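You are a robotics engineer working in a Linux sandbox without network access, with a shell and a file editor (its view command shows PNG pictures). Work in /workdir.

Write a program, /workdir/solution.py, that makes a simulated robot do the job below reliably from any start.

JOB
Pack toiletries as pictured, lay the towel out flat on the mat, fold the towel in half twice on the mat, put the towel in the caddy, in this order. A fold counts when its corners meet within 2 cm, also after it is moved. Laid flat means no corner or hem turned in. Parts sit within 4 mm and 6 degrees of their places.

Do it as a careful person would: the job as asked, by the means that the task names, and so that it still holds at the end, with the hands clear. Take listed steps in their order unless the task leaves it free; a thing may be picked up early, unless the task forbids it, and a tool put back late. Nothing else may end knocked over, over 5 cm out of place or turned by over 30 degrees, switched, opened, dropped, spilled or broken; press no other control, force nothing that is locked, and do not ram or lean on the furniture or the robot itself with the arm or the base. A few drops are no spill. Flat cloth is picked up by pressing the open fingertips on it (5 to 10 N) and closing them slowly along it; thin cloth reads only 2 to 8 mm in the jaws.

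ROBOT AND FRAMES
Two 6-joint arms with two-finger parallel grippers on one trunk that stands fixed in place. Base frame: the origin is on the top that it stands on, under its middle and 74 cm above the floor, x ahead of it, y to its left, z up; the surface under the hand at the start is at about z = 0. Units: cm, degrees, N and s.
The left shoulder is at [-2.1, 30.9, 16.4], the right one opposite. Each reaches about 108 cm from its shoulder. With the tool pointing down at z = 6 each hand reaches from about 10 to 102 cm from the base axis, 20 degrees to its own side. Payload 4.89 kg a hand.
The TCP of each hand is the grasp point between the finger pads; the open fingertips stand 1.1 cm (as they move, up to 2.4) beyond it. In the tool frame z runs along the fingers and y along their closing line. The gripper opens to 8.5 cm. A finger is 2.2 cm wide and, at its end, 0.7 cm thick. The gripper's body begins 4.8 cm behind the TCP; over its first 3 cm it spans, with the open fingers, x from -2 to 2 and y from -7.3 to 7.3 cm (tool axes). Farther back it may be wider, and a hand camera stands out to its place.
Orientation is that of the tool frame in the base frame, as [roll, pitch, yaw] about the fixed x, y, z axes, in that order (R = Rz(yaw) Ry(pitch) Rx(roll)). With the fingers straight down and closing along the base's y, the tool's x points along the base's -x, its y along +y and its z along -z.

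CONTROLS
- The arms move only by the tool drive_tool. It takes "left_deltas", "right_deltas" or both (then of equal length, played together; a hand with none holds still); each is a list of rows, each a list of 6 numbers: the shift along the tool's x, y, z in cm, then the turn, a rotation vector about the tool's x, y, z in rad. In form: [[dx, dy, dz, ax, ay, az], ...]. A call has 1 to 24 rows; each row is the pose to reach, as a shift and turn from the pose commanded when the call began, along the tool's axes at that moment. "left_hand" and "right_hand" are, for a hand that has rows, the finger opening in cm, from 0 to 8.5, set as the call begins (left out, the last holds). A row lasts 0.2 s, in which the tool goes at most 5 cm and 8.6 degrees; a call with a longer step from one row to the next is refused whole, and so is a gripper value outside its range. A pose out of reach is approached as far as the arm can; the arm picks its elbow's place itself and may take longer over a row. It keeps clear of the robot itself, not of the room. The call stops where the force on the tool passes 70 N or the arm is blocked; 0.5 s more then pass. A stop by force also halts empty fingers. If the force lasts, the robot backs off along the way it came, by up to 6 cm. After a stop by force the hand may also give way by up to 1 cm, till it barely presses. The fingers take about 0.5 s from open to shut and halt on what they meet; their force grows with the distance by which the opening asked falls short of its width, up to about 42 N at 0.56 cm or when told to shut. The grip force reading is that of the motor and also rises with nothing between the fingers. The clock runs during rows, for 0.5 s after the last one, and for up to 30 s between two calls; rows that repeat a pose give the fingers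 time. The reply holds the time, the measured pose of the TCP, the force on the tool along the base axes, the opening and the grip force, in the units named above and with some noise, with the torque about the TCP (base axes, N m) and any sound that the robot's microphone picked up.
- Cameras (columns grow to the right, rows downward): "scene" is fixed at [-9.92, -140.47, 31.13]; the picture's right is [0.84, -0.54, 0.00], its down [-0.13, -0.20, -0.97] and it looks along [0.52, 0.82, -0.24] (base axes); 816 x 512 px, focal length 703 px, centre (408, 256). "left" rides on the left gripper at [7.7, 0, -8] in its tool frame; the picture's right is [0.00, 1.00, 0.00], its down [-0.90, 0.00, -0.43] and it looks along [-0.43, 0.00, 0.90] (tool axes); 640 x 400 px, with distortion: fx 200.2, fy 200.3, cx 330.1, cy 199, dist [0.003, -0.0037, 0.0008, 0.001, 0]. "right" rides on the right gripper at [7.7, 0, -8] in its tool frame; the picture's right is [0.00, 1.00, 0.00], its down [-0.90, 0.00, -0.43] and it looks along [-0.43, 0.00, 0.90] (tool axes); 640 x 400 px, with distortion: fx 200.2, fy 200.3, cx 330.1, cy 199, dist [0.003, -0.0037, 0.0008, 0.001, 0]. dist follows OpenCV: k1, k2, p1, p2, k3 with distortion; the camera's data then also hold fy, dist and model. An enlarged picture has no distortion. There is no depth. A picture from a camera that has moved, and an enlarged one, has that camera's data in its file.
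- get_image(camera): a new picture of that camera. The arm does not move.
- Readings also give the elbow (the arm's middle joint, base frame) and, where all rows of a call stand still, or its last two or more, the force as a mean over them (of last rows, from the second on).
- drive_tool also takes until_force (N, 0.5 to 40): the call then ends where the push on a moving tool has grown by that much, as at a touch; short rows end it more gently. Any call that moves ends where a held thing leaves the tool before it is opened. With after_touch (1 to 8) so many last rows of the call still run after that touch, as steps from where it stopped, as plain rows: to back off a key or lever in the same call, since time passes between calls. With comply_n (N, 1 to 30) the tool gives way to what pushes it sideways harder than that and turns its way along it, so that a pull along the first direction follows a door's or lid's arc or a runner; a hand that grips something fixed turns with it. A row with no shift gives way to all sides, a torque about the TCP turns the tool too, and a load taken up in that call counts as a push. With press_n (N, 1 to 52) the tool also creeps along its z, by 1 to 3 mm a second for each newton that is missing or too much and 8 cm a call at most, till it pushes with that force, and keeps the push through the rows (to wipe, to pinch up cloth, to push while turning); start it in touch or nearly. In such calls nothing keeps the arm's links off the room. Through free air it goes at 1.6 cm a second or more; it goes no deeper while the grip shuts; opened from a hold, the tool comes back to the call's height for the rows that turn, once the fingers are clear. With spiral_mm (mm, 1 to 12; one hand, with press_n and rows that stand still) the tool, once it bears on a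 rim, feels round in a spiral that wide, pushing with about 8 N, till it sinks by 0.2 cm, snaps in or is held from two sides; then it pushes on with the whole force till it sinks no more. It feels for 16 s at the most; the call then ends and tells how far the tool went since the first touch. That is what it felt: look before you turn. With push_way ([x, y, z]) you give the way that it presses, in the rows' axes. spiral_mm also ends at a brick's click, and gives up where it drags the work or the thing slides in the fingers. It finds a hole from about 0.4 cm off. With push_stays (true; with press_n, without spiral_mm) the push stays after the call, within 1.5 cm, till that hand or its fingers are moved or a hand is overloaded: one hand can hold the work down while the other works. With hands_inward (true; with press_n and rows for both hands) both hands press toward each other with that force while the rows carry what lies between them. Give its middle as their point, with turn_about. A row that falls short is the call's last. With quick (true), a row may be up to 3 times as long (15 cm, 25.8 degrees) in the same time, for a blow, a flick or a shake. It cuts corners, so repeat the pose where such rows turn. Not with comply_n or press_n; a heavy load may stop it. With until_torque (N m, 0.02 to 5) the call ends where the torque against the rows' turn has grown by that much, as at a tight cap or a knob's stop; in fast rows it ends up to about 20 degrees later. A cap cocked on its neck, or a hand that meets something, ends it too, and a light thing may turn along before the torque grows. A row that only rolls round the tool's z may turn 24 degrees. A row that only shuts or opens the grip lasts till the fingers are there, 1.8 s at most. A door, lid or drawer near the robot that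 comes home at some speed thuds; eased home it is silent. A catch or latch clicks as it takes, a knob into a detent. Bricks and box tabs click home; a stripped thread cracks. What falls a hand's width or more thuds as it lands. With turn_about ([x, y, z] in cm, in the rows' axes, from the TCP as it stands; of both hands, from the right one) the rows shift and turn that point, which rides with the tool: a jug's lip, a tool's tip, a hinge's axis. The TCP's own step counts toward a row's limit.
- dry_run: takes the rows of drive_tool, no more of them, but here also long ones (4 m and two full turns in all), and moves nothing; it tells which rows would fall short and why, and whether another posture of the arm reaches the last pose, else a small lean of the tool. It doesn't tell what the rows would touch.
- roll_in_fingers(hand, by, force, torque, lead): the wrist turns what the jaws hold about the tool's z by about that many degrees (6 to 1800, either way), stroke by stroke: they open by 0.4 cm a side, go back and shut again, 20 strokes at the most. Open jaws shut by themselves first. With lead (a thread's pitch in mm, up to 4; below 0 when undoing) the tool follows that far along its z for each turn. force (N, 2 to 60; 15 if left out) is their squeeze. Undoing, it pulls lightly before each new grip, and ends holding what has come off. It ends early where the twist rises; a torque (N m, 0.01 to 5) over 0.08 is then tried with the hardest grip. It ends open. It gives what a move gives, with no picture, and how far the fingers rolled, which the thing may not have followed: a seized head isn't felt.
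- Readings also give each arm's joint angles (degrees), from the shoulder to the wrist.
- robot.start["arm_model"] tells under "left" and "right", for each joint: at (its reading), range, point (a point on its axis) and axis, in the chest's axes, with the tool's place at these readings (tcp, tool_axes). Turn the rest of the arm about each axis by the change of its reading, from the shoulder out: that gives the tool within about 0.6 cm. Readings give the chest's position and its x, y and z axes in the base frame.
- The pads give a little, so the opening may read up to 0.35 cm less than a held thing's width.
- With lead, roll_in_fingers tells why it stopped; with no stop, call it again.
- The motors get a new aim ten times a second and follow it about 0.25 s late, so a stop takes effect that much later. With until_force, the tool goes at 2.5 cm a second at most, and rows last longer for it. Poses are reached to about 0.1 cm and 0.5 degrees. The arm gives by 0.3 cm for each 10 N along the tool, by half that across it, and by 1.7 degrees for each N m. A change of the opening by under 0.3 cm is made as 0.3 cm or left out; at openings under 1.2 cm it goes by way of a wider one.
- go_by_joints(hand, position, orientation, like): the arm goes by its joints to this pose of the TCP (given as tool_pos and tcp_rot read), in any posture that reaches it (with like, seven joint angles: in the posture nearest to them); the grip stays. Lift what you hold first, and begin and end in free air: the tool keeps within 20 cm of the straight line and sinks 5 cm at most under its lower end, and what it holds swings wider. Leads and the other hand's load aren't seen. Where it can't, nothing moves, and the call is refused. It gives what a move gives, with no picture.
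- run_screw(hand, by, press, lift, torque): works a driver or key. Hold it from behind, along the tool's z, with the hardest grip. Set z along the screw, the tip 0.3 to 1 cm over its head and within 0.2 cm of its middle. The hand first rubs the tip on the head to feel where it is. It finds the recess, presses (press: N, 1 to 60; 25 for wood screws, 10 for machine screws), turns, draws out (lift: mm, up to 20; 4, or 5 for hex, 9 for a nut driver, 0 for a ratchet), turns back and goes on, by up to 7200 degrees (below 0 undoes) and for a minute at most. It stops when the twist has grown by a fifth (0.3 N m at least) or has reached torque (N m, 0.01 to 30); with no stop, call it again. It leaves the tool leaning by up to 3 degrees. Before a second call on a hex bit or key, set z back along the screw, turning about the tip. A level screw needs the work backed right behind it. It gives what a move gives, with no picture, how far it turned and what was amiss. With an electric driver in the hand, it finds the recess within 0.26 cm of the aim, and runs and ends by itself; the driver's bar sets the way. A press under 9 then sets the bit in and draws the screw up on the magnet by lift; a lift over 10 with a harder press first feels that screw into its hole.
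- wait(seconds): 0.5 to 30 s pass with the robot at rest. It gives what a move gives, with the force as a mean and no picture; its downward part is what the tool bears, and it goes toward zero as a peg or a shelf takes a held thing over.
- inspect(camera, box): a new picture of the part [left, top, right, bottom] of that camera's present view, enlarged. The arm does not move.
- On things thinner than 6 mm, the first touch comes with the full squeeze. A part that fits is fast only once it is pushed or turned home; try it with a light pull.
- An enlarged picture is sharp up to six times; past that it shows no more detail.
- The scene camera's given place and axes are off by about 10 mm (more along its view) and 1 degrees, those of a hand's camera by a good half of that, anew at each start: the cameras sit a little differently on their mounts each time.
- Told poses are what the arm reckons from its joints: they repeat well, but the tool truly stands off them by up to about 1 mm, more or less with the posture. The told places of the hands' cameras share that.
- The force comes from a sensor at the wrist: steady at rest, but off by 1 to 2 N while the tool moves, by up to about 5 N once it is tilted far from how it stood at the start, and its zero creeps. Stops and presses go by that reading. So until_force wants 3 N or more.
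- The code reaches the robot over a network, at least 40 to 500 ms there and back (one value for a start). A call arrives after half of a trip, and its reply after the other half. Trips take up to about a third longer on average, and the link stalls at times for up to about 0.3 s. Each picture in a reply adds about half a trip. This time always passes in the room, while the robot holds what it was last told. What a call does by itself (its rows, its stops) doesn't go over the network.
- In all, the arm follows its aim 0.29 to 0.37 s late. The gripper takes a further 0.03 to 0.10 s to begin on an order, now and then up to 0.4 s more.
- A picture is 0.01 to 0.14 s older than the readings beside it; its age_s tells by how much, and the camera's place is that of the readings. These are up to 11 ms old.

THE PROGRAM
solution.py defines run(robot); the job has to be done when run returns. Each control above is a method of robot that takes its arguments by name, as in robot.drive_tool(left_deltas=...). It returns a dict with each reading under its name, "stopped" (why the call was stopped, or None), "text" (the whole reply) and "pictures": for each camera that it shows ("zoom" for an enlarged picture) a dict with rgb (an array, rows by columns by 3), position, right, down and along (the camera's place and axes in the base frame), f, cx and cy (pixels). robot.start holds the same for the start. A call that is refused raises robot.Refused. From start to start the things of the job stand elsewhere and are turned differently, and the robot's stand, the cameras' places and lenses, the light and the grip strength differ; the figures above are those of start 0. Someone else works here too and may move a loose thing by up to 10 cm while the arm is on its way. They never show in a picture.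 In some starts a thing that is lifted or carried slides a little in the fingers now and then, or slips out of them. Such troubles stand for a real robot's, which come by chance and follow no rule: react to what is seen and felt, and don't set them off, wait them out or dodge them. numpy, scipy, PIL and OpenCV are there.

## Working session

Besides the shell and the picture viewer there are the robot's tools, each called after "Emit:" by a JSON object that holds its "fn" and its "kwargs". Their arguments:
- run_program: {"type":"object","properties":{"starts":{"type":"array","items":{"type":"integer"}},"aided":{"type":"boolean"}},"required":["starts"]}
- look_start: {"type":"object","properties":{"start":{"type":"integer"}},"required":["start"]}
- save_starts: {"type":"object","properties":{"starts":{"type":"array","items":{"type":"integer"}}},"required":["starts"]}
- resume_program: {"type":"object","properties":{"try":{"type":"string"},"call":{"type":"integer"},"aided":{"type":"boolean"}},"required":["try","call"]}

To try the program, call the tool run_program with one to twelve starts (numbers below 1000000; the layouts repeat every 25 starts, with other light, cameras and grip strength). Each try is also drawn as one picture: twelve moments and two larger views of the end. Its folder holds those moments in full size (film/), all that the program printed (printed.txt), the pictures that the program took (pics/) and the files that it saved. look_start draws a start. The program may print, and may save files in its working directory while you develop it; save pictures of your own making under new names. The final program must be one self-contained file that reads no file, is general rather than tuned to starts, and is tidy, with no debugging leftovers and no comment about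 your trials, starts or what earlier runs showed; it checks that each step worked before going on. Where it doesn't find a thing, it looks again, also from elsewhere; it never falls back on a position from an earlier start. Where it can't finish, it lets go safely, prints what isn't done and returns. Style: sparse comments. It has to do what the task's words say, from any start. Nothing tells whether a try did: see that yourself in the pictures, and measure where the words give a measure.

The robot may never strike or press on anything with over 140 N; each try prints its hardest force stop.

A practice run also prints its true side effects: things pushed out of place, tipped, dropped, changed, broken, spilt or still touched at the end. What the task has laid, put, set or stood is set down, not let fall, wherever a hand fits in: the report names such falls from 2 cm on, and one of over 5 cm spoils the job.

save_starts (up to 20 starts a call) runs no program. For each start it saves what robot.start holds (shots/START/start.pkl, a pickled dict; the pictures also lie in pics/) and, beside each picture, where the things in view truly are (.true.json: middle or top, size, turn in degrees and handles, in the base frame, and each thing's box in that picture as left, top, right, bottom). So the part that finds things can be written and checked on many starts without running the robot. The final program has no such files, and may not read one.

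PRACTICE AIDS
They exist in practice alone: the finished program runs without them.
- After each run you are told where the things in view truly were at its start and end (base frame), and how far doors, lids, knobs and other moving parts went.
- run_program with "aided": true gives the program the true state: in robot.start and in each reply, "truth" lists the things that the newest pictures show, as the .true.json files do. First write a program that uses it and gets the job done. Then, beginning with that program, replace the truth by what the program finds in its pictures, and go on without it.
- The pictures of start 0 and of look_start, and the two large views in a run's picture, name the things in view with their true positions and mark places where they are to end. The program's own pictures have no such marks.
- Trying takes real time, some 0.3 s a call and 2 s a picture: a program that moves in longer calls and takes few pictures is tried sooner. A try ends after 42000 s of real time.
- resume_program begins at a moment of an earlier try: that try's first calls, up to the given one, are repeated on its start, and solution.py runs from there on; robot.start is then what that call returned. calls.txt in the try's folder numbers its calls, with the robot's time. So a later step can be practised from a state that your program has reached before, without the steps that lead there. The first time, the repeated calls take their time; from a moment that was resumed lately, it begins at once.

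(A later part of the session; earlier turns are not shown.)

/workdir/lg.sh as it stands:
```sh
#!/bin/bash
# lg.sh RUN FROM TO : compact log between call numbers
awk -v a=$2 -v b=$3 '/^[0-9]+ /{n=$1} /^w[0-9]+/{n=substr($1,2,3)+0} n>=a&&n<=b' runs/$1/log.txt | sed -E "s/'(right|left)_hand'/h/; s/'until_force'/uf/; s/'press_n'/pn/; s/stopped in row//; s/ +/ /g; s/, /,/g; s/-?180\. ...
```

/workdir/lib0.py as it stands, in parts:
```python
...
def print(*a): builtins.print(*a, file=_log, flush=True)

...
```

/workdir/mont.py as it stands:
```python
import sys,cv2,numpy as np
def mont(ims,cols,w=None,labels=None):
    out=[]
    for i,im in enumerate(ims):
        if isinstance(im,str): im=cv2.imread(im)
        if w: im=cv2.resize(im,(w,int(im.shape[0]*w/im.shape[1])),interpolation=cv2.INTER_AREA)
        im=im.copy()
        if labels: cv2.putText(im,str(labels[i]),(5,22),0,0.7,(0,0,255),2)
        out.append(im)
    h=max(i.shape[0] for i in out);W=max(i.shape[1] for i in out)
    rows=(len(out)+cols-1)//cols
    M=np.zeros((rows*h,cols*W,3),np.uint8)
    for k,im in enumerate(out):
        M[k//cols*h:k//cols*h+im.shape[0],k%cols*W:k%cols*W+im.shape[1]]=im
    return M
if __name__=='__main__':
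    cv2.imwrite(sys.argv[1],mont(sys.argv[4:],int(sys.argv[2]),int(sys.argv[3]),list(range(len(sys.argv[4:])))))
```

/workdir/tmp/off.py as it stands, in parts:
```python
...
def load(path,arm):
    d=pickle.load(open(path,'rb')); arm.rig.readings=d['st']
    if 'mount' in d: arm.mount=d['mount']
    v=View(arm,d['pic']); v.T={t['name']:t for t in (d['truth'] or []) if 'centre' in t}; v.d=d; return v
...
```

```bash
cd /workdir && cat src/b_vision.py
```

```text
# ---------------------------------------------------------------- things and how they are seen

@dataclass(frozen=True)
class Colour:
    """A sector of the plane of log(R/G) and log(B/G), and the channel mix that shows its edges."""
    hue: float
    spread: float
    least: float
    mix: tuple


BLUE = Colour(151, 24, 0.28, (-1, 0, 1))
GREEN = Colour(-146, 22, 0.17, (-0.6, 1, -0.4))
PINK = Colour(22, 24, 0.12, (0.55, -1, 0.45))
PURPLE = Colour(75, 31, 0.27, (0.5, -1, 0.5))
YELLOW = Colour(-82, 14, 0.5, (0.3, 0.7, -1))
TEAL = Colour(173, 10, 0.45, (-1, 1, 0))
WOOD = Colour(-55, 16, 0.2, (1, 0, -1))
GREY = Colour(115, 40, 0.0, (-1, 0, 1))


@dataclass(eq=False)
class Thing:
    """A rigid thing as convex pieces; its origin is under its middle, x along its length."""
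    name: str
    colour: Colour
    shape: list

    @property
    def size(self):
        return np.vstack(self.shape).max(0) * (2, 2, 1)


@dataclass(eq=False)
class Part(Thing):
    """The fingertips take it grip_height above its foot; its seat is given in the caddy's frame."""
    grip_width: float
    grip_height: float
    seat: tuple
    clicks: bool = False


CADDY = Thing("caddy", BLUE, [np.vstack([block(35, 19, 3.1, 3.1, 1.2), block(34.7, 18.7, 0.3, 0.3, 1.2)])])
MAT = Thing("mat", GREY, [block(40, 55, 0.2, 0.2, 1.5)])
DISH = Part("soap dish", GREEN, [block(8.6, 5.8, 0.75, 1.05), block(7.8, 5, 0.3, 1.65, 0.5)],
            5.2, 1.25, (12.72, 3.85, 0.4))
SOAP = Part("soap", PINK, [block(6.95, 4.15, 0.1, 2.4, 0.74, 0.74)], 4.2, 1.4, (12.72, 3.85, 0.8))
LID = Part("dish lid", GREEN, [block(8.62, 5.82, 0.1, 1.95)], 5.9, 0.85, (12.72, 3.85, 1.55), clicks=True)
BOTTLE = Part("shampoo", PURPLE, [block(4.34, 2.73, 0, 8.1, 0.57, 0.57), block(1.6, 1.6, 8, 9.1, 0.8)],
              2.8, 6.2, (12.7, -5.74, 0.4))
CAP = Part("shampoo cap", YELLOW, [block(2.54, 2.54, 0, 1.58, 1.27)], 2.6, 0.4, (12.7, -5.74, 8.8), clicks=True)
PARTS = (DISH, SOAP, LID, BOTTLE, CAP)

# How far a fit may stray from its guess: shifts and turns along the thing's own axes.
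ON_LEVEL = (5, 5, 0, 0, 0, 30)
UPRIGHT = (5, 5, 1, 0, 0, 30)
ANYHOW = (2, 2, 2, 15, 15, 30)
SLID_DOWN = (0.02, 0.05, 1, 0, 0, 0)


class View:
    """One picture of a hand's camera."""

    def __init__(self, arm, picture):
        self.arm, self.rgb = arm, picture["rgb"].astype(np.float32)
        self.focal, self.centre = picture["f"], np.array([picture["cx"], picture["cy"]]) - 0.5
        self.told = frame(*picture["position"])
        self.told[:3, :3] = np.transpose([picture["right"], picture["down"], picture["along"]])
        self.log = np.log(cv2.GaussianBlur(self.rgb, (0, 0), 0.8) + 6)
        red, blue = self.log[..., 0] - self.log[..., 1], self.log[..., 2] - self.log[..., 1]
        self.hue, self.saturation = np.degrees(np.arctan2(blue, red)), np.hypot(red, blue)
        self.neutral = (self.saturation < 0.3) & (red - blue < 0.24)
        self.hand = self.silhouette(hand_shape(arm.opening), arm.pose)
        self.masks = {}

    @property
    def camera(self):
        return self.told @ self.arm.mount

    def project(self, points):
        points = apply(inv(self.camera), points)
        return self.centre + self.focal * points[..., :2] / np.maximum(points[..., 2:], 0.5)

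    def ground(self, pixels, z):
        """Where the rays through these pixels meet the level z."""
        camera = self.camera
        rays = (np.asarray(pixels) - self.centre) / self.focal @ camera[:3, :2].T + camera[:3, 2]
        return spot(camera) + rays * (z - camera[2, 3]) / np.minimum(rays[..., 2:], -0.05)

    def sample(self, image, points):
        pixels = self.project(points)
        return map_coordinates(image, [pixels[..., 1], pixels[..., 0]], order=1, mode="nearest")

    def silhouette(self, shape, pose):
        mask = np.zeros(self.hue.shape, np.uint8)
        for piece in shape:
            pixels = self.project(apply(pose, piece)).round().astype(np.int32)
            cv2.fillPoly(mask, [cv2.convexHull(pixels)], 1)
        return mask

    def mask(self, colour):
        if colour not in self.masks:
            mask = (abs(wrap(self.hue - colour.hue)) < colour.spread) & (self.saturation > colour.least)
            if colour is GREY:
                table = np.median(np.append(self.log[self.mask(WOOD) > 0, 0], 5))
                mask = self.neutral & (self.log[..., 0] < table - 0.35)
            mask &= (self.log.max(2) > 3.7) & (self.hand == 0)
            self.masks[colour] = cv2.morphologyEx(mask.astype(np.uint8), cv2.MORPH_OPEN, np.ones((3, 3)))
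        return self.masks[colour]

    def blobs(self, colour):
        """Contour and area of each patch of a colour; the bottle's is closed over its label."""
        mask = self.mask(colour)
        if colour is PURPLE:
            mask = cv2.morphologyEx(mask, cv2.MORPH_CLOSE, np.ones((35, 35)))
        contours, _ = cv2.findContours(mask, cv2.RETR_EXTERNAL, cv2.CHAIN_APPROX_NONE)
        return [(contour[:, 0], cv2.drawContours(np.zeros_like(self.hand), [contour], 0, 1, -1))
                for contour in contours if len(contour) > 20]

    def sighting(self, thing, pose):
        """What the picture shows of a thing that stands about at this pose."""
        expected = self.silhouette(thing.shape, pose)
        return Sighting(self, thing, [(contour, area) for contour, area in self.blobs(thing.colour)
                                      if (area & expected).sum() > 0.25 * area.sum()])

    def candidates(self, thing):
        """A rough pose and a sighting for each patch on the table that has the thing's colour and size."""
        found = []
        for blob in self.blobs(thing.colour):
            points = self.ground(blob[0], min(thing.size[2], 3))[:, :2].astype(np.float32)
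            (x, y), sides, yaw = cv2.minAreaRect(points)
            if 5 < x < 56 and 0.4 * thing.size.min() < min(sides) and \
                    0.5 * thing.size[0] < max(sides) < 1.3 * norm(thing.size) + thing.size[2]:
                found.append((frame(x, y, 0, yaw + 90 * np.argmax(sides)), Sighting(self, thing, [blob])))
        return found


class Sighting:
    """The area and the free outline of one thing in one picture."""

    def __init__(self, view, thing, blobs):
        self.view, self.thing = view, thing
        self.area = sum((area for _, area in blobs), np.zeros_like(view.hand))
        self.hidden = view.hand.copy()
        for colour in {GREEN, PURPLE, YELLOW} - {thing.colour}:
            self.hidden |= view.mask(colour)
        doubtful = cv2.dilate(self.hidden, np.ones((13, 13)), borderValue=1) | (1 - view.mask(thing.colour))
        channel = cv2.GaussianBlur(view.rgb @ np.float32(thing.colour.mix), (0, 0), 1)
        outline = [sharpened(contour, channel)[doubtful[contour[:, 1], contour[:, 0]] == 0]
                   for contour, _ in blobs]
        outline = np.vstack([np.zeros((0, 2)), *outline])
        self.outline = outline[::1 + len(outline) // 200]

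    def gaps(self, pose):
        """Distances in pixels from the outline seen to that of the thing at this pose."""
        hulls = [ConvexHull(self.view.project(apply(pose, piece))).equations for piece in self.thing.shape]
        return np.min([(self.outline @ hull[:, :2].T + hull[:, 2]).max(1) for hull in hulls], 0)

    def misfit(self, pose):
        return np.mean([*np.minimum(abs(self.gaps(pose)), 5), 5])

    def agreement(self, pose):
        expected, shown = self.view.silhouette(self.thing.shape, pose), self.hidden == 0
        return (expected & self.area)[shown].sum() / ((expected | self.area)[shown].sum() + 10)


def sharpened(contour, channel):
    """Moves each point of a contour across it to where the channel falls most steeply."""
    points = gaussian_filter1d(contour.astype(float), 1, axis=0, mode="wrap")
    outward = unit(gaussian_filter1d(points, 2.5, axis=0, order=1, mode="wrap")[:, ::-1] * (-1, 1))
    steps = np.arange(-4, 4.1, 0.25)
    probes = points[:, None] + steps[:, None] * outward[:, None]
    profiles = map_coordinates(channel, [probes[..., 1], probes[..., 0]], order=1, mode="nearest")
    fall = -gaussian_filter1d(profiles, 2, axis=1, order=1, mode="nearest")
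    weights = np.maximum(fall - 0.6 * fall.max(1, keepdims=True), 0) + 1e-9
    return points + outward * (weights @ steps / weights.sum(1))[:, None]


def solve(gaps, freedom):
    """The values, each within about its freedom, that close the gaps; stray gaps count little."""
    spread = np.diag(freedom)[np.flatnonzero(freedom)]
    shares = np.zeros(len(spread))
    for scale in (16, 8, 8, 4, 4, 2, 2, 1, 0.6, 0.6):
        now = gaps(shares @ spread)
        slopes = np.array([(gaps(shares @ spread + 1e-3 * step) - now) / 1e-3 for step in spread])
        weighted = slopes / (4 + 4 * (now / scale) ** 2)
        change = np.linalg.solve(weighted @ slopes.T + np.eye(len(spread)), weighted @ now + shares)
        shares -= change / max(1, abs(change).max())
    return shares @ spread


def fit(sightings, guess, freedom):
    def gaps(values):
        return np.concatenate([sighting.gaps(guess @ offset(values)) for sighting in sightings])

    return guess @ offset(solve(gaps, freedom))


def calibrate(arm, views, poses):
    """Finds how the camera sits on the hand from several views of the same things.

    Returns the things' poses and the gap, in pixels, that is left in the worst view.
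    """
    sightings = [view.sighting(thing, pose) for view in views for thing, pose in poses.items()]
    sightings = [s for s in sightings if len(s.outline) > 20]
    found = {}

    def gaps(values):
        arm.mount = offset(values)
        for k, thing in enumerate(poses, 1):
            found[thing] = poses[thing] @ offset(values[6 * k:])
        return np.concatenate([[0], *(s.gaps(found[s.thing]) for s in sightings)])

    gaps(solve(gaps, (0.7,) * 6 + ON_LEVEL * len(poses)))
    left = [[abs(s.gaps(found[s.thing])) for s in sightings if s.view is view] for view in views]
    return found, max(np.median(np.concatenate(each or [[np.inf]])) for each in left)
```

```bash
cd /workdir && cat > st.py <<'E'
import sys,glob,re,ast,numpy as np
for d in sorted(glob.glob('runs/%s_*'%sys.argv[1]),key=lambda s:int(s.split('start')[1].split('_')[0])):
    print('==',d); last=None
    for l in open(d+'/log.txt'):
        m=re.match(r'(\d+) ',l)
        if m: n=m.group(1)
        if l.startswith('      = towel'): last=l
        if '# start' in l: print(l.strip())
        if 'STAGE' in l:
            c=np.array(ast.literal_eval(last[last.index('[['):last.index(']]')+2])); s=l.split()[-1]
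            ex=''
            if s=='flat': ex='yaw %.1f mid %s'%(np.degrees(np.arctan2(*(c[0]-c[1]+c[3]-c[2])[[0,1]]*(-1,1))),c.mean(0)[:2].round(1))
            if s=='once': ex='c3-c0 %s c2-c1 %s'%((c[3]-c[0]).round(1),(c[2]-c[1]).round(1))
            if s in('twice','stowed'): ex='c0 %s c2 %s c3 %s max %.1f'%((c[0]-c[1]).round(1),(c[2]-c[1]).round(1),(c[3]-c[1]).round(1),max(np.linalg.norm((a-b)[:2]) for a in c for b in c))
            print('  ',n,s,ex,last[last.index(']]')+2:].strip())
        if 'pinch' in l and "'press_n'" in l: print('     ',n,'pinch',l.split()[2],re.search(r' o=\S+',l).group(0))
        if 'STOP' in l and 'touch' not in l: print('     ',l[:40],l[l.index('STOP'):][:90].strip())
E
python3 st.py 022
```

```text
== runs/022_start0
# start 0 {'f1': (0.7, 5, 6.5, 4.2), 'stow': ('across', 9, 7)}
      28 pinch r  o=0.48
      39 pinch r  o=0.41
   45 flat yaw 0.6 mid [ 39.3 -32. ] 1.3 1.0
      51 pinch l  o=0.37
      54 pinch r  o=0.41
   73 once c3-c0 [3.8 1.6 1.3] c2-c1 [0.4 1.  1.1] 3.8 0.51
      78 pinch r  o=0.93
   91 twice c0 [-5.7 14.2  1.9] c2 [0.2 1.  1.2] c3 [-0.3  8.6  5.6] max 15.3 6.0 0.31
      97 pinch r  o=4.29
   110 stowed c0 [-5.7 14.2  1.9] c2 [0.2 1.  1.2] c3 [-0.3  8.6  5.6] max 15.3 6.0 0.31
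== runs/022_start2
# start 2 {'f1': (2.6, 4, 7, 4.2), 'stow': ('across', 6, 7)}
      27 pinch r  o=0.44
   33 flat yaw -1.0 mid [40.4 -2.4] 1.2 1.0
      39 pinch l  o=0.36
      42 pinch r  o=0.41
   61 once c3-c0 [ 2.6 -0.6  2.2] c2-c1 [6.8 0.4 2.1] 4.0 0.5
      66 pinch r  o=0.95
   79 twice c0 [-1.1  4.5  1.3] c2 [6.8 0.6 2.2] c3 [1.  4.2 1.1] max 8.8 4.0 0.29
      85 pinch r  o=0.0
      86 rise r t=167.7 p=[37.98, -44.23, 3.07 STOP row 2 (right hand): the held thing left the tool; the commanded pose is now the measu
   98 stowed c0 [-1.1  4.5  1.3] c2 [6.8 0.6 2.2] c3 [1.  4.2 1.1] max 8.8 4.0 0.29
== runs/022_start3
# start 3 {'f1': (0.7, 5, 6.5, 4.2), 'stow': ('along', 5, 7)}
      27 pinch l  o=0.45
   33 flat yaw 1.1 mid [39.3 17.6] 1.3 1.0
      39 pinch l  o=0.35
      42 pinch r  o=0.4
   61 once c3-c0 [ 0.9 -1.1  0.6] c2-c1 [0.3 0.6 1.3] 2.0 0.52
      66 pinch l  o=0.85
   79 twice c0 [-0.2 -1.7  4.9] c2 [ 0.1 -1.4  0.7] c3 [ 1.2 -2.3  4.5] max 2.6 5.7 0.25
      82 stow r t=153.8 p=[69.71, -60.36, 23.1 STOP row 13 (right hand): the force on the tool passed its limit at 135 N (the readings ar
   82 stowed')  5.7 0.25
== runs/022_start6
# start 6 {'f1': (2.6, 4, 7, 4.2), 'stow': ('across', 9, 7)}
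      28 pinch r  o=0.43
   34 flat yaw -0.7 mid [ 39.2 -32.5] 1.2 1.0
      40 pinch l  o=0.43
      43 pinch r  o=0.53
   62 once c3-c0 [ 3.7 -1.1  3.1] c2-c1 [ 6.4 -1.3  2.3] 3.8 0.53
      67 pinch r  o=1.01
   80 twice c0 [-1.3  4.3  0.7] c2 [ 6.3 -0.6  3.5] c3 [2.1 3.7 0.9] max 9.0 4.7 0.29
      86 pinch r  o=4.39
   99 stowed c0 [-1.3  4.3  0.7] c2 [ 6.3 -0.6  3.5] c3 [2.1 3.7 0.9] max 9.0 4.7 0.29
== runs/022_start8
# start 8 {'f1': (0.7, 5, 6.5, 4.2), 'stow': ('across', 6, 7)}
      27 pinch r  o=0.44
   33 flat yaw 0.8 mid [39.3 -2.7] 1.3 1.0
      39 pinch l  o=0.4
      42 pinch r  o=0.4
   61 once c3-c0 [ 2.6 -0.6  1.3] c2-c1 [0.7 0.5 1.2] 2.3 0.52
      66 pinch r  o=0.77
   79 twice c0 [ 0.5 10.4  2.1] c2 [ 0.4 -1.4  0.3] c3 [-0.2  5.5  5.1] max 11.8 7.7 0.24
      82 stow r t=177.8 p=[68.7, -73.55, 23.52 STOP row 24 (right hand): the force on the tool passed its limit at 80 N (the readings are
   82 stowed')  7.7 0.24
== runs/022_start9
# start 9 {'f1': (2.6, 4, 7, 4.2), 'stow': ('along', 5, 7)}
      28 pinch r  o=0.44
      39 pinch r  o=0.44
      50 pinch r  o=0.4
      61 pinch r  o=0.44
      72 pinch r  o=0.32
   76 flat')  1.8 0.97
== runs/022_start12
# start 12 {'f1': (0.7, 5, 6.5, 4.2), 'stow': ('across', 9, 7)}
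      27 pinch l  o=0.38
   33 flat yaw -0.3 mid [39.  17.7] 1.2 1.0
      39 pinch l  o=0.26
      42 pinch r  o=0.38
   61 once c3-c0 [7.2 0.5 0.9] c2-c1 [1.2 0.5 1.4] 2.1 0.59
      66 pinch l  o=0.0
   78 twice c0 [-7.8 42.7  0. ] c2 [1.2 0.5 1.4] c3 [-0.6 43.2  0.9] max 43.4 2.1 0.59
      84 pinch r  o=1.02
   97 stowed c0 [-27.2  24.7  -0.4] c2 [-0.1  1.5  1.2] c3 [-20.3  26.2   0.4] max 36.7 7.1 0.4
== runs/022_start14
# start 14 {'f1': (2.6, 4, 7, 4.2), 'stow': ('across', 6, 7)}
      28 pinch r  o=0.4
   34 flat yaw -1.8 mid [ 39.2 -32.5] 1.2 1.0
      40 pinch l  o=0.36
      43 pinch r  o=0.4
   55 once c3-c0 [ 3.6 -0.4  1.2] c2-c1 [-1.1  0.5  1.2] 2.1 0.53
      60 pinch r  o=0.88
   73 twice c0 [-0.5  3.   1.2] c2 [-1.1  0.7  1.1] c3 [3.6 0.4 1.4] max 4.9 3.6 0.28
      79 pinch r  o=0.0
   92 stowed c0 [-0.5  3.   1.2] c2 [-1.1  0.7  1.1] c3 [3.6 0.4 1.4] max 4.9 3.6 0.28
== runs/022_start16
# start 16 {'f1': (0.7, 5, 6.5, 4.2), 'stow': ('along', 5, 7)}
      27 pinch l  o=0.44
   33 flat yaw -0.1 mid [40.2 17.6] 1.2 1.0
      39 pinch l  o=0.0
      42 pinch r  o=0.44
   61 once c3-c0 [26.3 -7.6 -0.1] c2-c1 [4.1 0.  3.6] 4.1 0.72
      66 pinch l  o=1.12
   76 twice c0 [3.2 3.5 5.3] c2 [3.  0.2 3.5] c3 [19.9 23.8  2.4] max 31.0 5.8 0.35
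      82 pinch r  o=0.61
   93 stowed c0 [-15.7  23.6  -0.4] c2 [ 2.5 -7.3  0. ] c3 [ 6.1 23.6  2.1] max 35.9 6.4 0.45
== runs/022_start19
# start 19 {'f1': (2.6, 4, 7, 4.2), 'stow': ('across', 9, 7)}
      27 pinch l  o=0.44
   33 flat yaw 2.3 mid [38.5 22.5] 1.3 1.0
      39 pinch l  o=0.52
      42 pinch r  o=0.6
   61 once c3-c0 [7.9 0.2 1.4] c2-c1 [7.2 0.3 2.2] 3.0 0.53
      66 pinch l  o=0.0
   78 twice c0 [-9.8 42.6  0.1] c2 [7.2 0.3 2.2] c3 [-1.9 42.8  1.5] max 45.6 3.0 0.53
      84 pinch r  o=0.81
   97 stowed c0 [-21.5  30.5   1.5] c2 [0.6 0.3 0.8] c3 [-12.2  29.3   3.5] max 37.4 6.1 0.38
== runs/022_start22
# start 22 {'f1': (0.7, 5, 6.5, 4.2), 'stow': ('across', 6, 7)}
      27 pinch l  o=0.4
   33 flat yaw 0.3 mid [39.2  7.2] 1.1 1.0
      39 pinch l  o=0.4
      42 pinch r  o=0.44
   61 once c3-c0 [ 1.5 -0.5  1.1] c2-c1 [ 1.6 -1.1  1.3] 2.2 0.53
      66 pinch l  o=0.84
   79 twice c0 [-0.8  8.   2.7] c2 [ 1.8 -1.7  2.1] c3 [1.4 5.6 4.6] max 10.0 5.4 0.27
      85 pinch r  o=0.0
      85 pinch r t=161.8 p=[36.38, -33.81, 2.7 STOP row 1 (right hand): the held thing left the tool; the commanded pose is now the measu
      86 rise r t=162.7 p=[36.38, -33.8, 3.15] STOP row 2 (right hand): the held thing left the tool; the commanded pose is now the measu
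   98 stowed c0 [-0.9  8.   2.7] c2 [ 1.7 -1.8  1.9] c3 [1.3 5.5 4.6] max 10.1 5.4 0.27
== runs/022_start23
# start 23 {'f1': (2.6, 4, 7, 4.2), 'stow': ('along', 5, 7)}
      27 pinch l  o=0.44
      38 pinch l  o=0.0
      47 pinch l  o=0.52
   53 flat yaw 4.5 mid [38.8 16.9] 1.3 0.98
      59 pinch l  o=0.52
      62 pinch r  o=0.44
   81 once c3-c0 [ 1.9 -1.4  0.8] c2-c1 [2.4 0.1 1.3] 2.2 0.54
      86 pinch l  o=0.0
   98 twice c0 [-9.9 42.7  0. ] c2 [2.4 0.1 1.3] c3 [-8.  41.3  0.8] max 44.3 2.2 0.54
      104 pinch r  o=1.08
   115 stowed c0 [-26.5  29.   -0.4] c2 [1.3 2.3 0.3] c3 [-24.5  27.8   0.5] max 39.3 5.3 0.44
```

```bash
cd /workdir && cat see.py && python3 see.py '022_start8' 'first_fold|second_fold|overview' 3 600 && ./lg.sh 022_start8 33 82 220
```

```text
# see.py RUN_GLOB PATTERN [cols] [width]: montage of saved views -> tmp/m.jpg
import sys,glob,pickle,re,cv2
from mont import mont
fs=[f for f in sorted(glob.glob(f'runs/{sys.argv[1]}/w*.pkl')) if re.search(sys.argv[2],f.split('/')[-1])]
cv2.imwrite('tmp/m.jpg',mont([pickle.load(open(f,'rb'))['pic']['rgb'][...,::-1] for f in fs],int(sys.argv[3]) if len(sys.argv)>3 else 4,int(sys.argv[4]) if len(sys.argv)>4 else 480,[f.split('start')[1][:-4] for f in fs])); print(len(fs))
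15
33 overview r t=77.8 p=[39.9,1.15,30.08] r=[180.0] F=[0.1,-0.1,0.0] o=8.51 g=0.0 {h: 8.5} 
w034_overview_r
 # rim [39.89 -2.46 0. -0.32] [29.02 45.51] 1196.11 [[ 25.89 20.31] [ 26.11 -23.61] [ 52.74 -25.13] [ 52.4 18.3 ]]
 # STAGE flat
35 first_fold r t=83.2 p=[52.09,-22.52,6.93] r=[-90.4] F=[-0.1,0.0,0.5] o=4.99 g=0.1 {h: 5.0} 
36 first_fold l t=88.1 p=[51.67,15.81,6.94] r=[179.9,-0.3,89.5] F=[-0.1,0.2,0.8] o=5.04 g=0.0 {h: 5.0} 
37 pinch l t=89.5 p=[51.67,15.82,3.63] r=[179.9,-0.3,89.5] F=[-0.5,0.1,0.6] o=5.04 g=0.1 {h: 5.0} 
38 pinch l t=91.3 p=[51.7,15.84,2.7] r=[-180.0,-0.3,89.5] F=[0.2,-0.3,2.4] o=5.04 g=0.1 {uf: 4} STOP row 5 (left hand): touch 
39 pinch l t=92.9 p=[51.72,15.81,2.98] r=[-180.0,-0.3,89.4] F=[0.0,-0.8,6.1] o=0.4 g=41.6 {pn: 7,h: 0.0} 
 = towel [[27.7,20.7,0.5],[25.9,-23.4,0.4],[52.9,-25.3,0.4],[51.9,18.1,0.5]] 2.0 0.98
40 pinch r t=94.4 p=[52.13,-22.51,3.64] r=[-180.0,0.2,-90.4] F=[-0.2,0.1,0.0] o=4.99 g=0.0 {h: 5.0} 
41 pinch r t=96.1 p=[52.15,-22.53,2.64] r=[179.9,0.2,-90.5] F=[0.1,0.4,1.8] o=4.99 g=0.2 {uf: 4} STOP row 5 (right hand): touch 
42 pinch r t=98.0 p=[52.1,-22.5,2.88] r=[-90.5] F=[-1.4,-0.1,7.5] o=0.4 g=41.5 {pn: 7,h: 0.0} 
 = towel [[27.5,20.1,0.5],[28.0,-24.1,0.4],[52.6,-25.2,0.3],[51.9,18.1,0.6]] 2.1 0.96
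43 rise l t=99.4 p=[51.7,15.83,3.58] r=[-180.0,-0.3,89.4] F=[-0.4,0.1,-0.1] o=0.4 g=42.0 
 = towel [[27.6,20.1,0.5],[28.0,-24.1,0.4],[52.6,-25.2,0.3],[51.9,18.1,1.1]] 2.6 0.96
44 rise r t=100.7 p=[52.06,-22.5,3.25] r=[-90.5] F=[-0.2,0.7,-0.4] o=0.4 g=42.3 
 = towel [[27.5,20.1,0.5],[28.0,-24.1,0.4],[52.4,-25.2,0.5],[51.9,18.1,1.1]] 2.6 0.96
45 first_fold l t=105.5 p=[34.85,16.87,4.23] r=[-180.0,-0.3,89.4] F=[-1.0,-1.5,2.8] o=0.4 g=42.0 
45 first_fold r t=105.5 p=[35.13,-22.09,4.17] r=[-180.0,0.2,-90.5] F=[0.4,1.4,0.3] o=0.4 g=41.9 
 = towel [[28.3,20.0,0.5],[27.9,-24.0,0.4],[35.5,-24.7,1.5],[35.0,19.2,1.8]] 3.5 0.52
w046_first_fold_l
 # crease left [28.01 19.86 0. ] [42.69 18.45 0. ] 1.18 -0.45
w047_first_fold_r
 # crease right [ 26.86 -17.64 0. ] [ 33.65 -24.3 0. ] -6.67 6.01
48 first_fold l t=109.3 p=[32.53,16.41,4.24] r=[180.0,-0.4,89.4] F=[0.3,0.3,1.7] o=0.4 g=42.0 
48 first_fold r t=109.3 p=[35.12,-16.13,4.21] r=[-90.5] F=[0.2,-0.9,0.0] o=0.4 g=41.8 
 = towel [[25.8,19.0,0.5],[28.3,-22.0,0.4],[35.5,-18.8,1.5],[32.7,18.7,1.8]] 4.1 0.5
w049_first_fold_l
 # crease left [32.53 18.25 0. ] [40.87 18.64 0. ] -5.16 -1.56
w050_first_fold_r
 # crease right [ 28.16 -21.88 0. ] [ 35.83 -21.57 0. ] -5.84 -4.19
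51 first_fold l t=112.3 p=[32.51,14.93,4.23] r=[180.0,-0.4,89.4] F=[-0.6,1.1,2.3] o=0.4 g=42.3 
51 first_fold r t=112.3 p=[35.13,-20.3,4.18] r=[-90.5] F=[0.5,0.5,-0.3] o=0.4 g=41.5 
 = towel [[26.1,18.8,0.5],[27.7,-23.7,0.4],[35.5,-22.9,1.5],[32.7,17.3,1.8]] 3.2 0.52
w052_first_fold_l
 # crease left [25.86 18.68 0. ] [40.03 18.6 0. ] 0.67 0.31
w053_first_fold_r
 # crease right [ 27.65 -23.51 0. ] [ 36.13 -23.97 0. ] -5.01 -1.65
54 first_fold l t=114.5 p=[31.22,15.22,4.25] r=[180.0,-0.3,89.4] F=[0.8,-0.2,1.6] o=0.4 g=41.8 
54 first_fold r t=114.5 p=[35.15,-21.91,4.19] r=[-90.5] F=[0.0,0.3,0.1] o=0.4 g=42.3 
 = towel [[24.6,18.1,0.5],[28.0,-24.6,0.5],[35.5,-24.6,1.4],[31.4,17.5,1.8]] 3.3 0.52
55 first_fold l t=115.8 p=[31.13,15.14,4.17] r=[180.0,-0.4,89.4] F=[0.2,-0.3,0.4] o=5.04 g=0.0 {h: 5.0,'right_hand': 5.0} 
55 first_fold r t=115.8 p=[35.15,-21.92,4.19] r=[-90.5] F=[0.0,0.1,-0.2] o=5.04 g=0.0 {h: 5.0,'right_hand': 5.0} 
 = towel [[24.6,18.1,0.5],[28.0,-24.6,0.4],[37.4,-23.3,1.7],[28.8,17.4,3.2]] 3.9 0.52
56 first_fold l t=117.8 p=[25.14,15.24,4.14] r=[180.0,-0.4,89.4] F=[0.2,0.5,0.1] o=5.04 g=0.0 
56 first_fold r t=117.8 p=[29.16,-21.99,4.1] r=[-90.5] F=[0.4,-0.1,0.1] o=5.04 g=0.0 
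 = towel [[24.6,18.1,0.5],[28.0,-24.6,0.5],[28.7,-24.1,1.7],[27.2,17.5,1.8]] 2.3 0.52
57 first_fold l t=120.3 p=[35.2,15.27,13.14] r=[-179.9,-0.4,89.4] F=[-0.4,-0.3,0.1] o=5.04 g=0.1 
57 first_fold r t=120.3 p=[39.11,-21.9,13.16] r=[-90.5] F=[0.2,-0.1,0.0] o=5.04 g=0.1 
w058_first_fold_l
w059_first_fold_r
60 park l t=125.4 p=[35.95,47.18,31.99] r=[-179.9,0.2,179.9] F=[-0.1,-0.2,-0.2] o=5.04 g=0.1 
61 overview r t=129.5 p=[39.92,1.17,29.98] r=[-179.7] F=[0.2,-0.6,-0.2] o=8.51 g=0.1 {h: 8.5} 
w062_overview_r
 # rim [33.71 -3.29 0. 3.9 ] [15.34 44.91] 605.31 [[ 24.79 18.01] [ 27.88 -24.17] [ 41.5 -24.97] [ 38.99 19.44]]
 # STAGE once
63 second_fold r t=133.1 p=[30.61,14.44,8.03] r=[179.7,0.0,-176.5] F=[-0.3,-0.2,0.2] o=5.04 g=0.2 {h: 5.0} 
64 pinch r t=134.6 p=[30.66,14.33,4.09] r=[179.7,-0.1,-176.5] F=[0.0,-0.3,1.0] o=5.04 g=0.2 {h: 5.0} 
65 pinch r t=136.5 p=[30.68,14.5,2.97] r=[179.7,0.0,-176.5] F=[-0.6,-0.6,2.7] o=5.04 g=1.1 {uf: 4} STOP row 6 (right hand): touch 
 = towel [[24.6,18.1,0.5],[28.0,-24.6,0.5],[28.7,-24.1,1.7],[27.2,17.6,1.4]] 2.3 0.52
66 pinch r t=142.5 p=[30.67,14.5,3.21] r=[179.9,0.3,-176.4] F=[0.7,0.0,7.0] o=0.77 g=19.8 {pn: 7,h: 0.0} 
 = towel [[26.7,19.1,0.4],[28.2,-23.9,0.5],[28.8,-23.4,1.3],[28.0,16.9,1.5]] 3.1 0.5
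67 rise r t=143.8 p=[30.58,14.43,3.43] r=[-176.4] F=[0.0,0.0,1.2] o=0.68 g=17.0 
 = towel [[26.6,19.1,0.4],[28.2,-23.8,0.5],[28.8,-23.4,1.3],[27.7,16.8,1.4]] 3.3 0.5
68 second_fold r t=148.7 p=[32.7,-12.3,5.4] r=[-176.5] F=[0.4,-0.3,1.1] o=0.64 g=15.5 
 = towel [[32.1,-5.8,4.9],[28.2,-23.7,0.5],[28.8,-23.2,1.3],[30.0,-10.3,4.2]] 6.6 0.3
w069_second_fold_r
 # crease [ 28.09 -23.57 0. ] [26.92 1.06 0. ] 2.25 0.14
70 second_fold r t=151.7 p=[33.14,-16.76,5.41] r=[-176.5] F=[-0.1,0.9,0.6] o=0.64 g=15.3 
 = towel [[32.6,-10.2,5.1],[28.7,-27.6,0.5],[29.2,-27.1,1.3],[30.5,-14.9,4.3]] 6.6 0.3
w071_second_fold_r
 # crease [ 28.56 -27.29 0. ] [27.77 -2.53 0. ] 2.35 0.22
72 second_fold r t=154.8 p=[33.69,-21.4,5.38] r=[-176.4] F=[0.0,0.9,0.3] o=0.64 g=15.5 
 = towel [[33.2,-14.9,5.1],[29.2,-32.2,0.3],[29.7,-31.7,1.3],[31.1,-19.6,4.3]] 6.6 0.29
w073_second_fold_r
 # crease [ 27.46 -39.24 0. ] [27.85 -7.38 0. ] 9.36 -1.93
74 second_fold r t=158.4 p=[32.16,-27.52,5.38] r=[-176.5] F=[-0.2,1.0,0.5] o=0.64 g=15.7 
 = towel [[31.6,-21.0,5.1],[29.2,-31.5,0.5],[29.7,-32.7,1.4],[29.6,-25.7,4.4]] 6.6 0.24
75 second_fold r t=159.9 p=[32.17,-27.54,5.34] r=[-176.5] F=[0.0,0.3,0.0] o=6.01 g=0.0 {h: 6.0} 
 = towel [[30.8,-18.3,3.5],[29.0,-31.4,0.3],[29.6,-32.6,1.4],[29.2,-23.2,4.6]] 5.7 0.25
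76 second_fold r t=162.8 p=[32.78,-35.53,5.39] r=[-176.4] F=[0.1,2.0,1.3] o=6.01 g=0.0 
 = soap dish [32.9,-43.0,1.3] -74.0 0
 = shampoo cap [36.2,-47.9,1.3] 44.0 0
 = towel [[30.9,-26.2,3.9],[29.6,-37.0,0.7],[30.0,-38.3,1.1],[29.9,-31.3,4.8]] 7.2 0.24
77 rise r t=164.4 p=[32.74,-35.54,13.35] r=[-180.0,0.2,-176.5] F=[0.0,-0.1,-0.5] o=6.01 g=0.1 
 = towel [[30.1,-26.6,2.8],[29.6,-37.0,0.7],[30.0,-38.4,1.0],[29.4,-31.5,5.8]] 7.7 0.24
78 park l t=166.1 p=[35.95,47.18,31.99] r=[-179.8,0.2,179.9] F=[-0.2,-0.2,0.0] o=5.04 g=0.2 
79 overview r t=170.0 p=[39.88,1.17,30.0] r=[-180.0] F=[0.0,-0.4,-0.1] o=8.47 g=0.0 {h: 8.5} 
w080_overview_r
 # rim [ 80.28 -69.09 0. -41.66] [144.86 39.52] 1945.22 [[ 33.37 -20.59] [ 25.31 -29.69] [ 126.34 -126.29] [ 126.35 -125.91]]
 # STAGE twice
81 park l t=172.0 p=[36.05,47.09,32.0] r=[179.8,-0.2,179.9] F=[-0.5,-0.2,-0.1] o=5.04 g=0.1 
82 stow r t=177.8 p=[68.7,-73.55,23.52] r=[178.9,-0.4,57.9] F=[-0.2,-0.4,-0.2] o=7.15 g=0.8 {h: 7.0} STOP row 24 (right hand): the force on the tool passed its limit at 80 N (the readings are from after the stop); the co
 = caddy leaflet [65.4,-52.0,14.0] -89.0 5
Traceback (most recent call last):
 File "solution.py",line 1091,in run
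 try: (globals().get('dev_run') or _plain_run)(SPY)
 ~~~~~~~~~~~~~~~~~~~~~~~~~~~~~~~~~~~~~~~~^^^^^
 File "solution.py",line 1121,in dev_run
 F.stow(rim); note('STAGE stowed')
 ~~~~~~^^^^^
 File "solution.py",line 1006,in stow
 arm.travel(tool(*point[:2],9,heading(rim.pose) - 90),22,opening=opening)
 ~~~~~~~~~~^^^^^^^^^^^^^^^^^^^^^^^^^^^^^^^^^^^^^^^^^^^^^^^^^^^^^^^^^^^^^^^^^^
 File "solution.py",line 218,in travel
 raise Unfinished(f"the {self.name} arm was stopped on its way")
<run_path>.Unfinished: the right arm was stopped on its way
```

View /workdir/tmp/m.jpg

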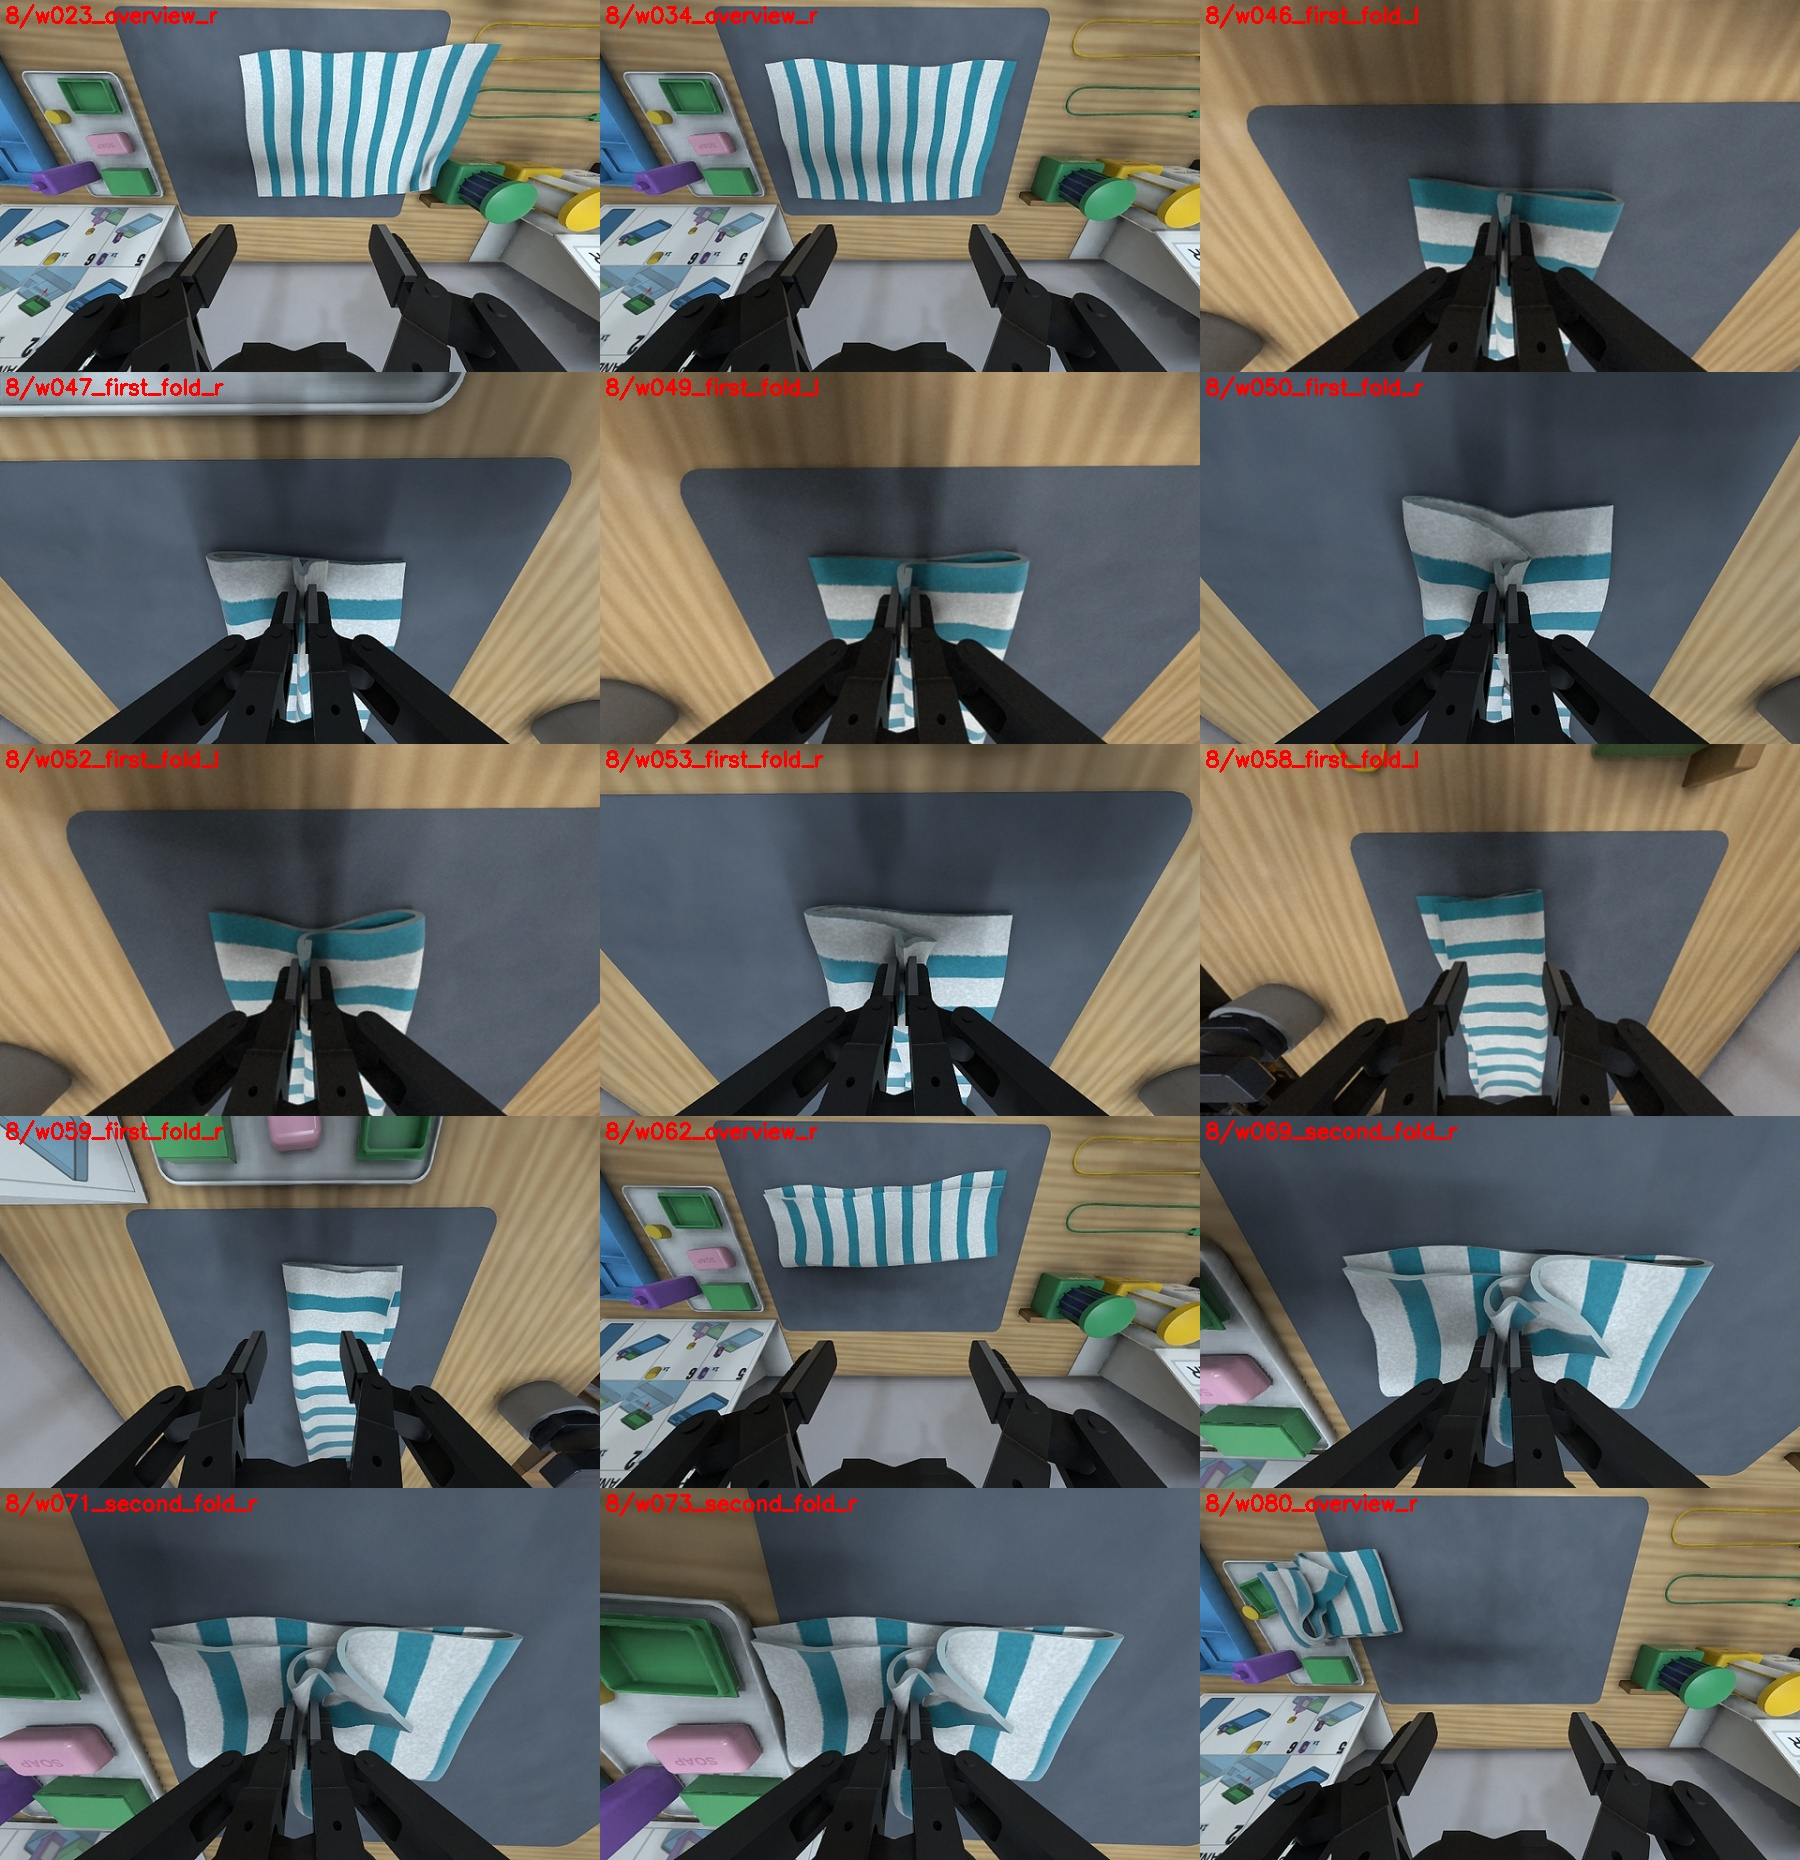

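```bash
cd /workdir; ls runs; python3 - <<'E'
import pickle
d=pickle.load(open('runs/022_start8/w062_overview_r.pkl','rb'))
print([t for t in d['truth'] if t['name']=='towel'])
E
```

```text
002_start1
004_start4
005_start4
006_start4
007_start4
008_start4
009_start4
010_start4
011_start4
012_start4
013_start4
014_start4
015_start4
016_start4
017_start0
017_start10
017_start113
017_start19
017_start2
017_start23
017_start6
017_start7
018_start4
019_start0
019_start1
019_start10
019_start11
019_start12
019_start2
019_start3
019_start5
019_start6
019_start7
019_start8
019_start9
020_start7
020_start9
021_start0
021_start12
021_start14
021_start16
021_start19
021_start2
021_start23
021_start3
021_start6
021_start7
021_start8
021_start9
022_start0
022_start12
022_start14
022_start16
022_start19
022_start2
022_start22
022_start23
022_start3
022_start6
022_start8
022_start9
[{'name': 'towel', 'centre': [33.9, -3.1, 0.8], 'corners': [[24.6, 18.1, 0.5], [28.0, -24.6, 0.5], [41.7, -24.9, 1.0], [38.7, 18.8, 1.8]], 'top_z': 2.3, 'own_corners': [[24.6, 18.1, 0.5], [28.0, -24.6, 0.5], [28.7, -24.1, 1.7], [27.2, 17.5, 1.8]], 'lies_open': 0.52}]
```

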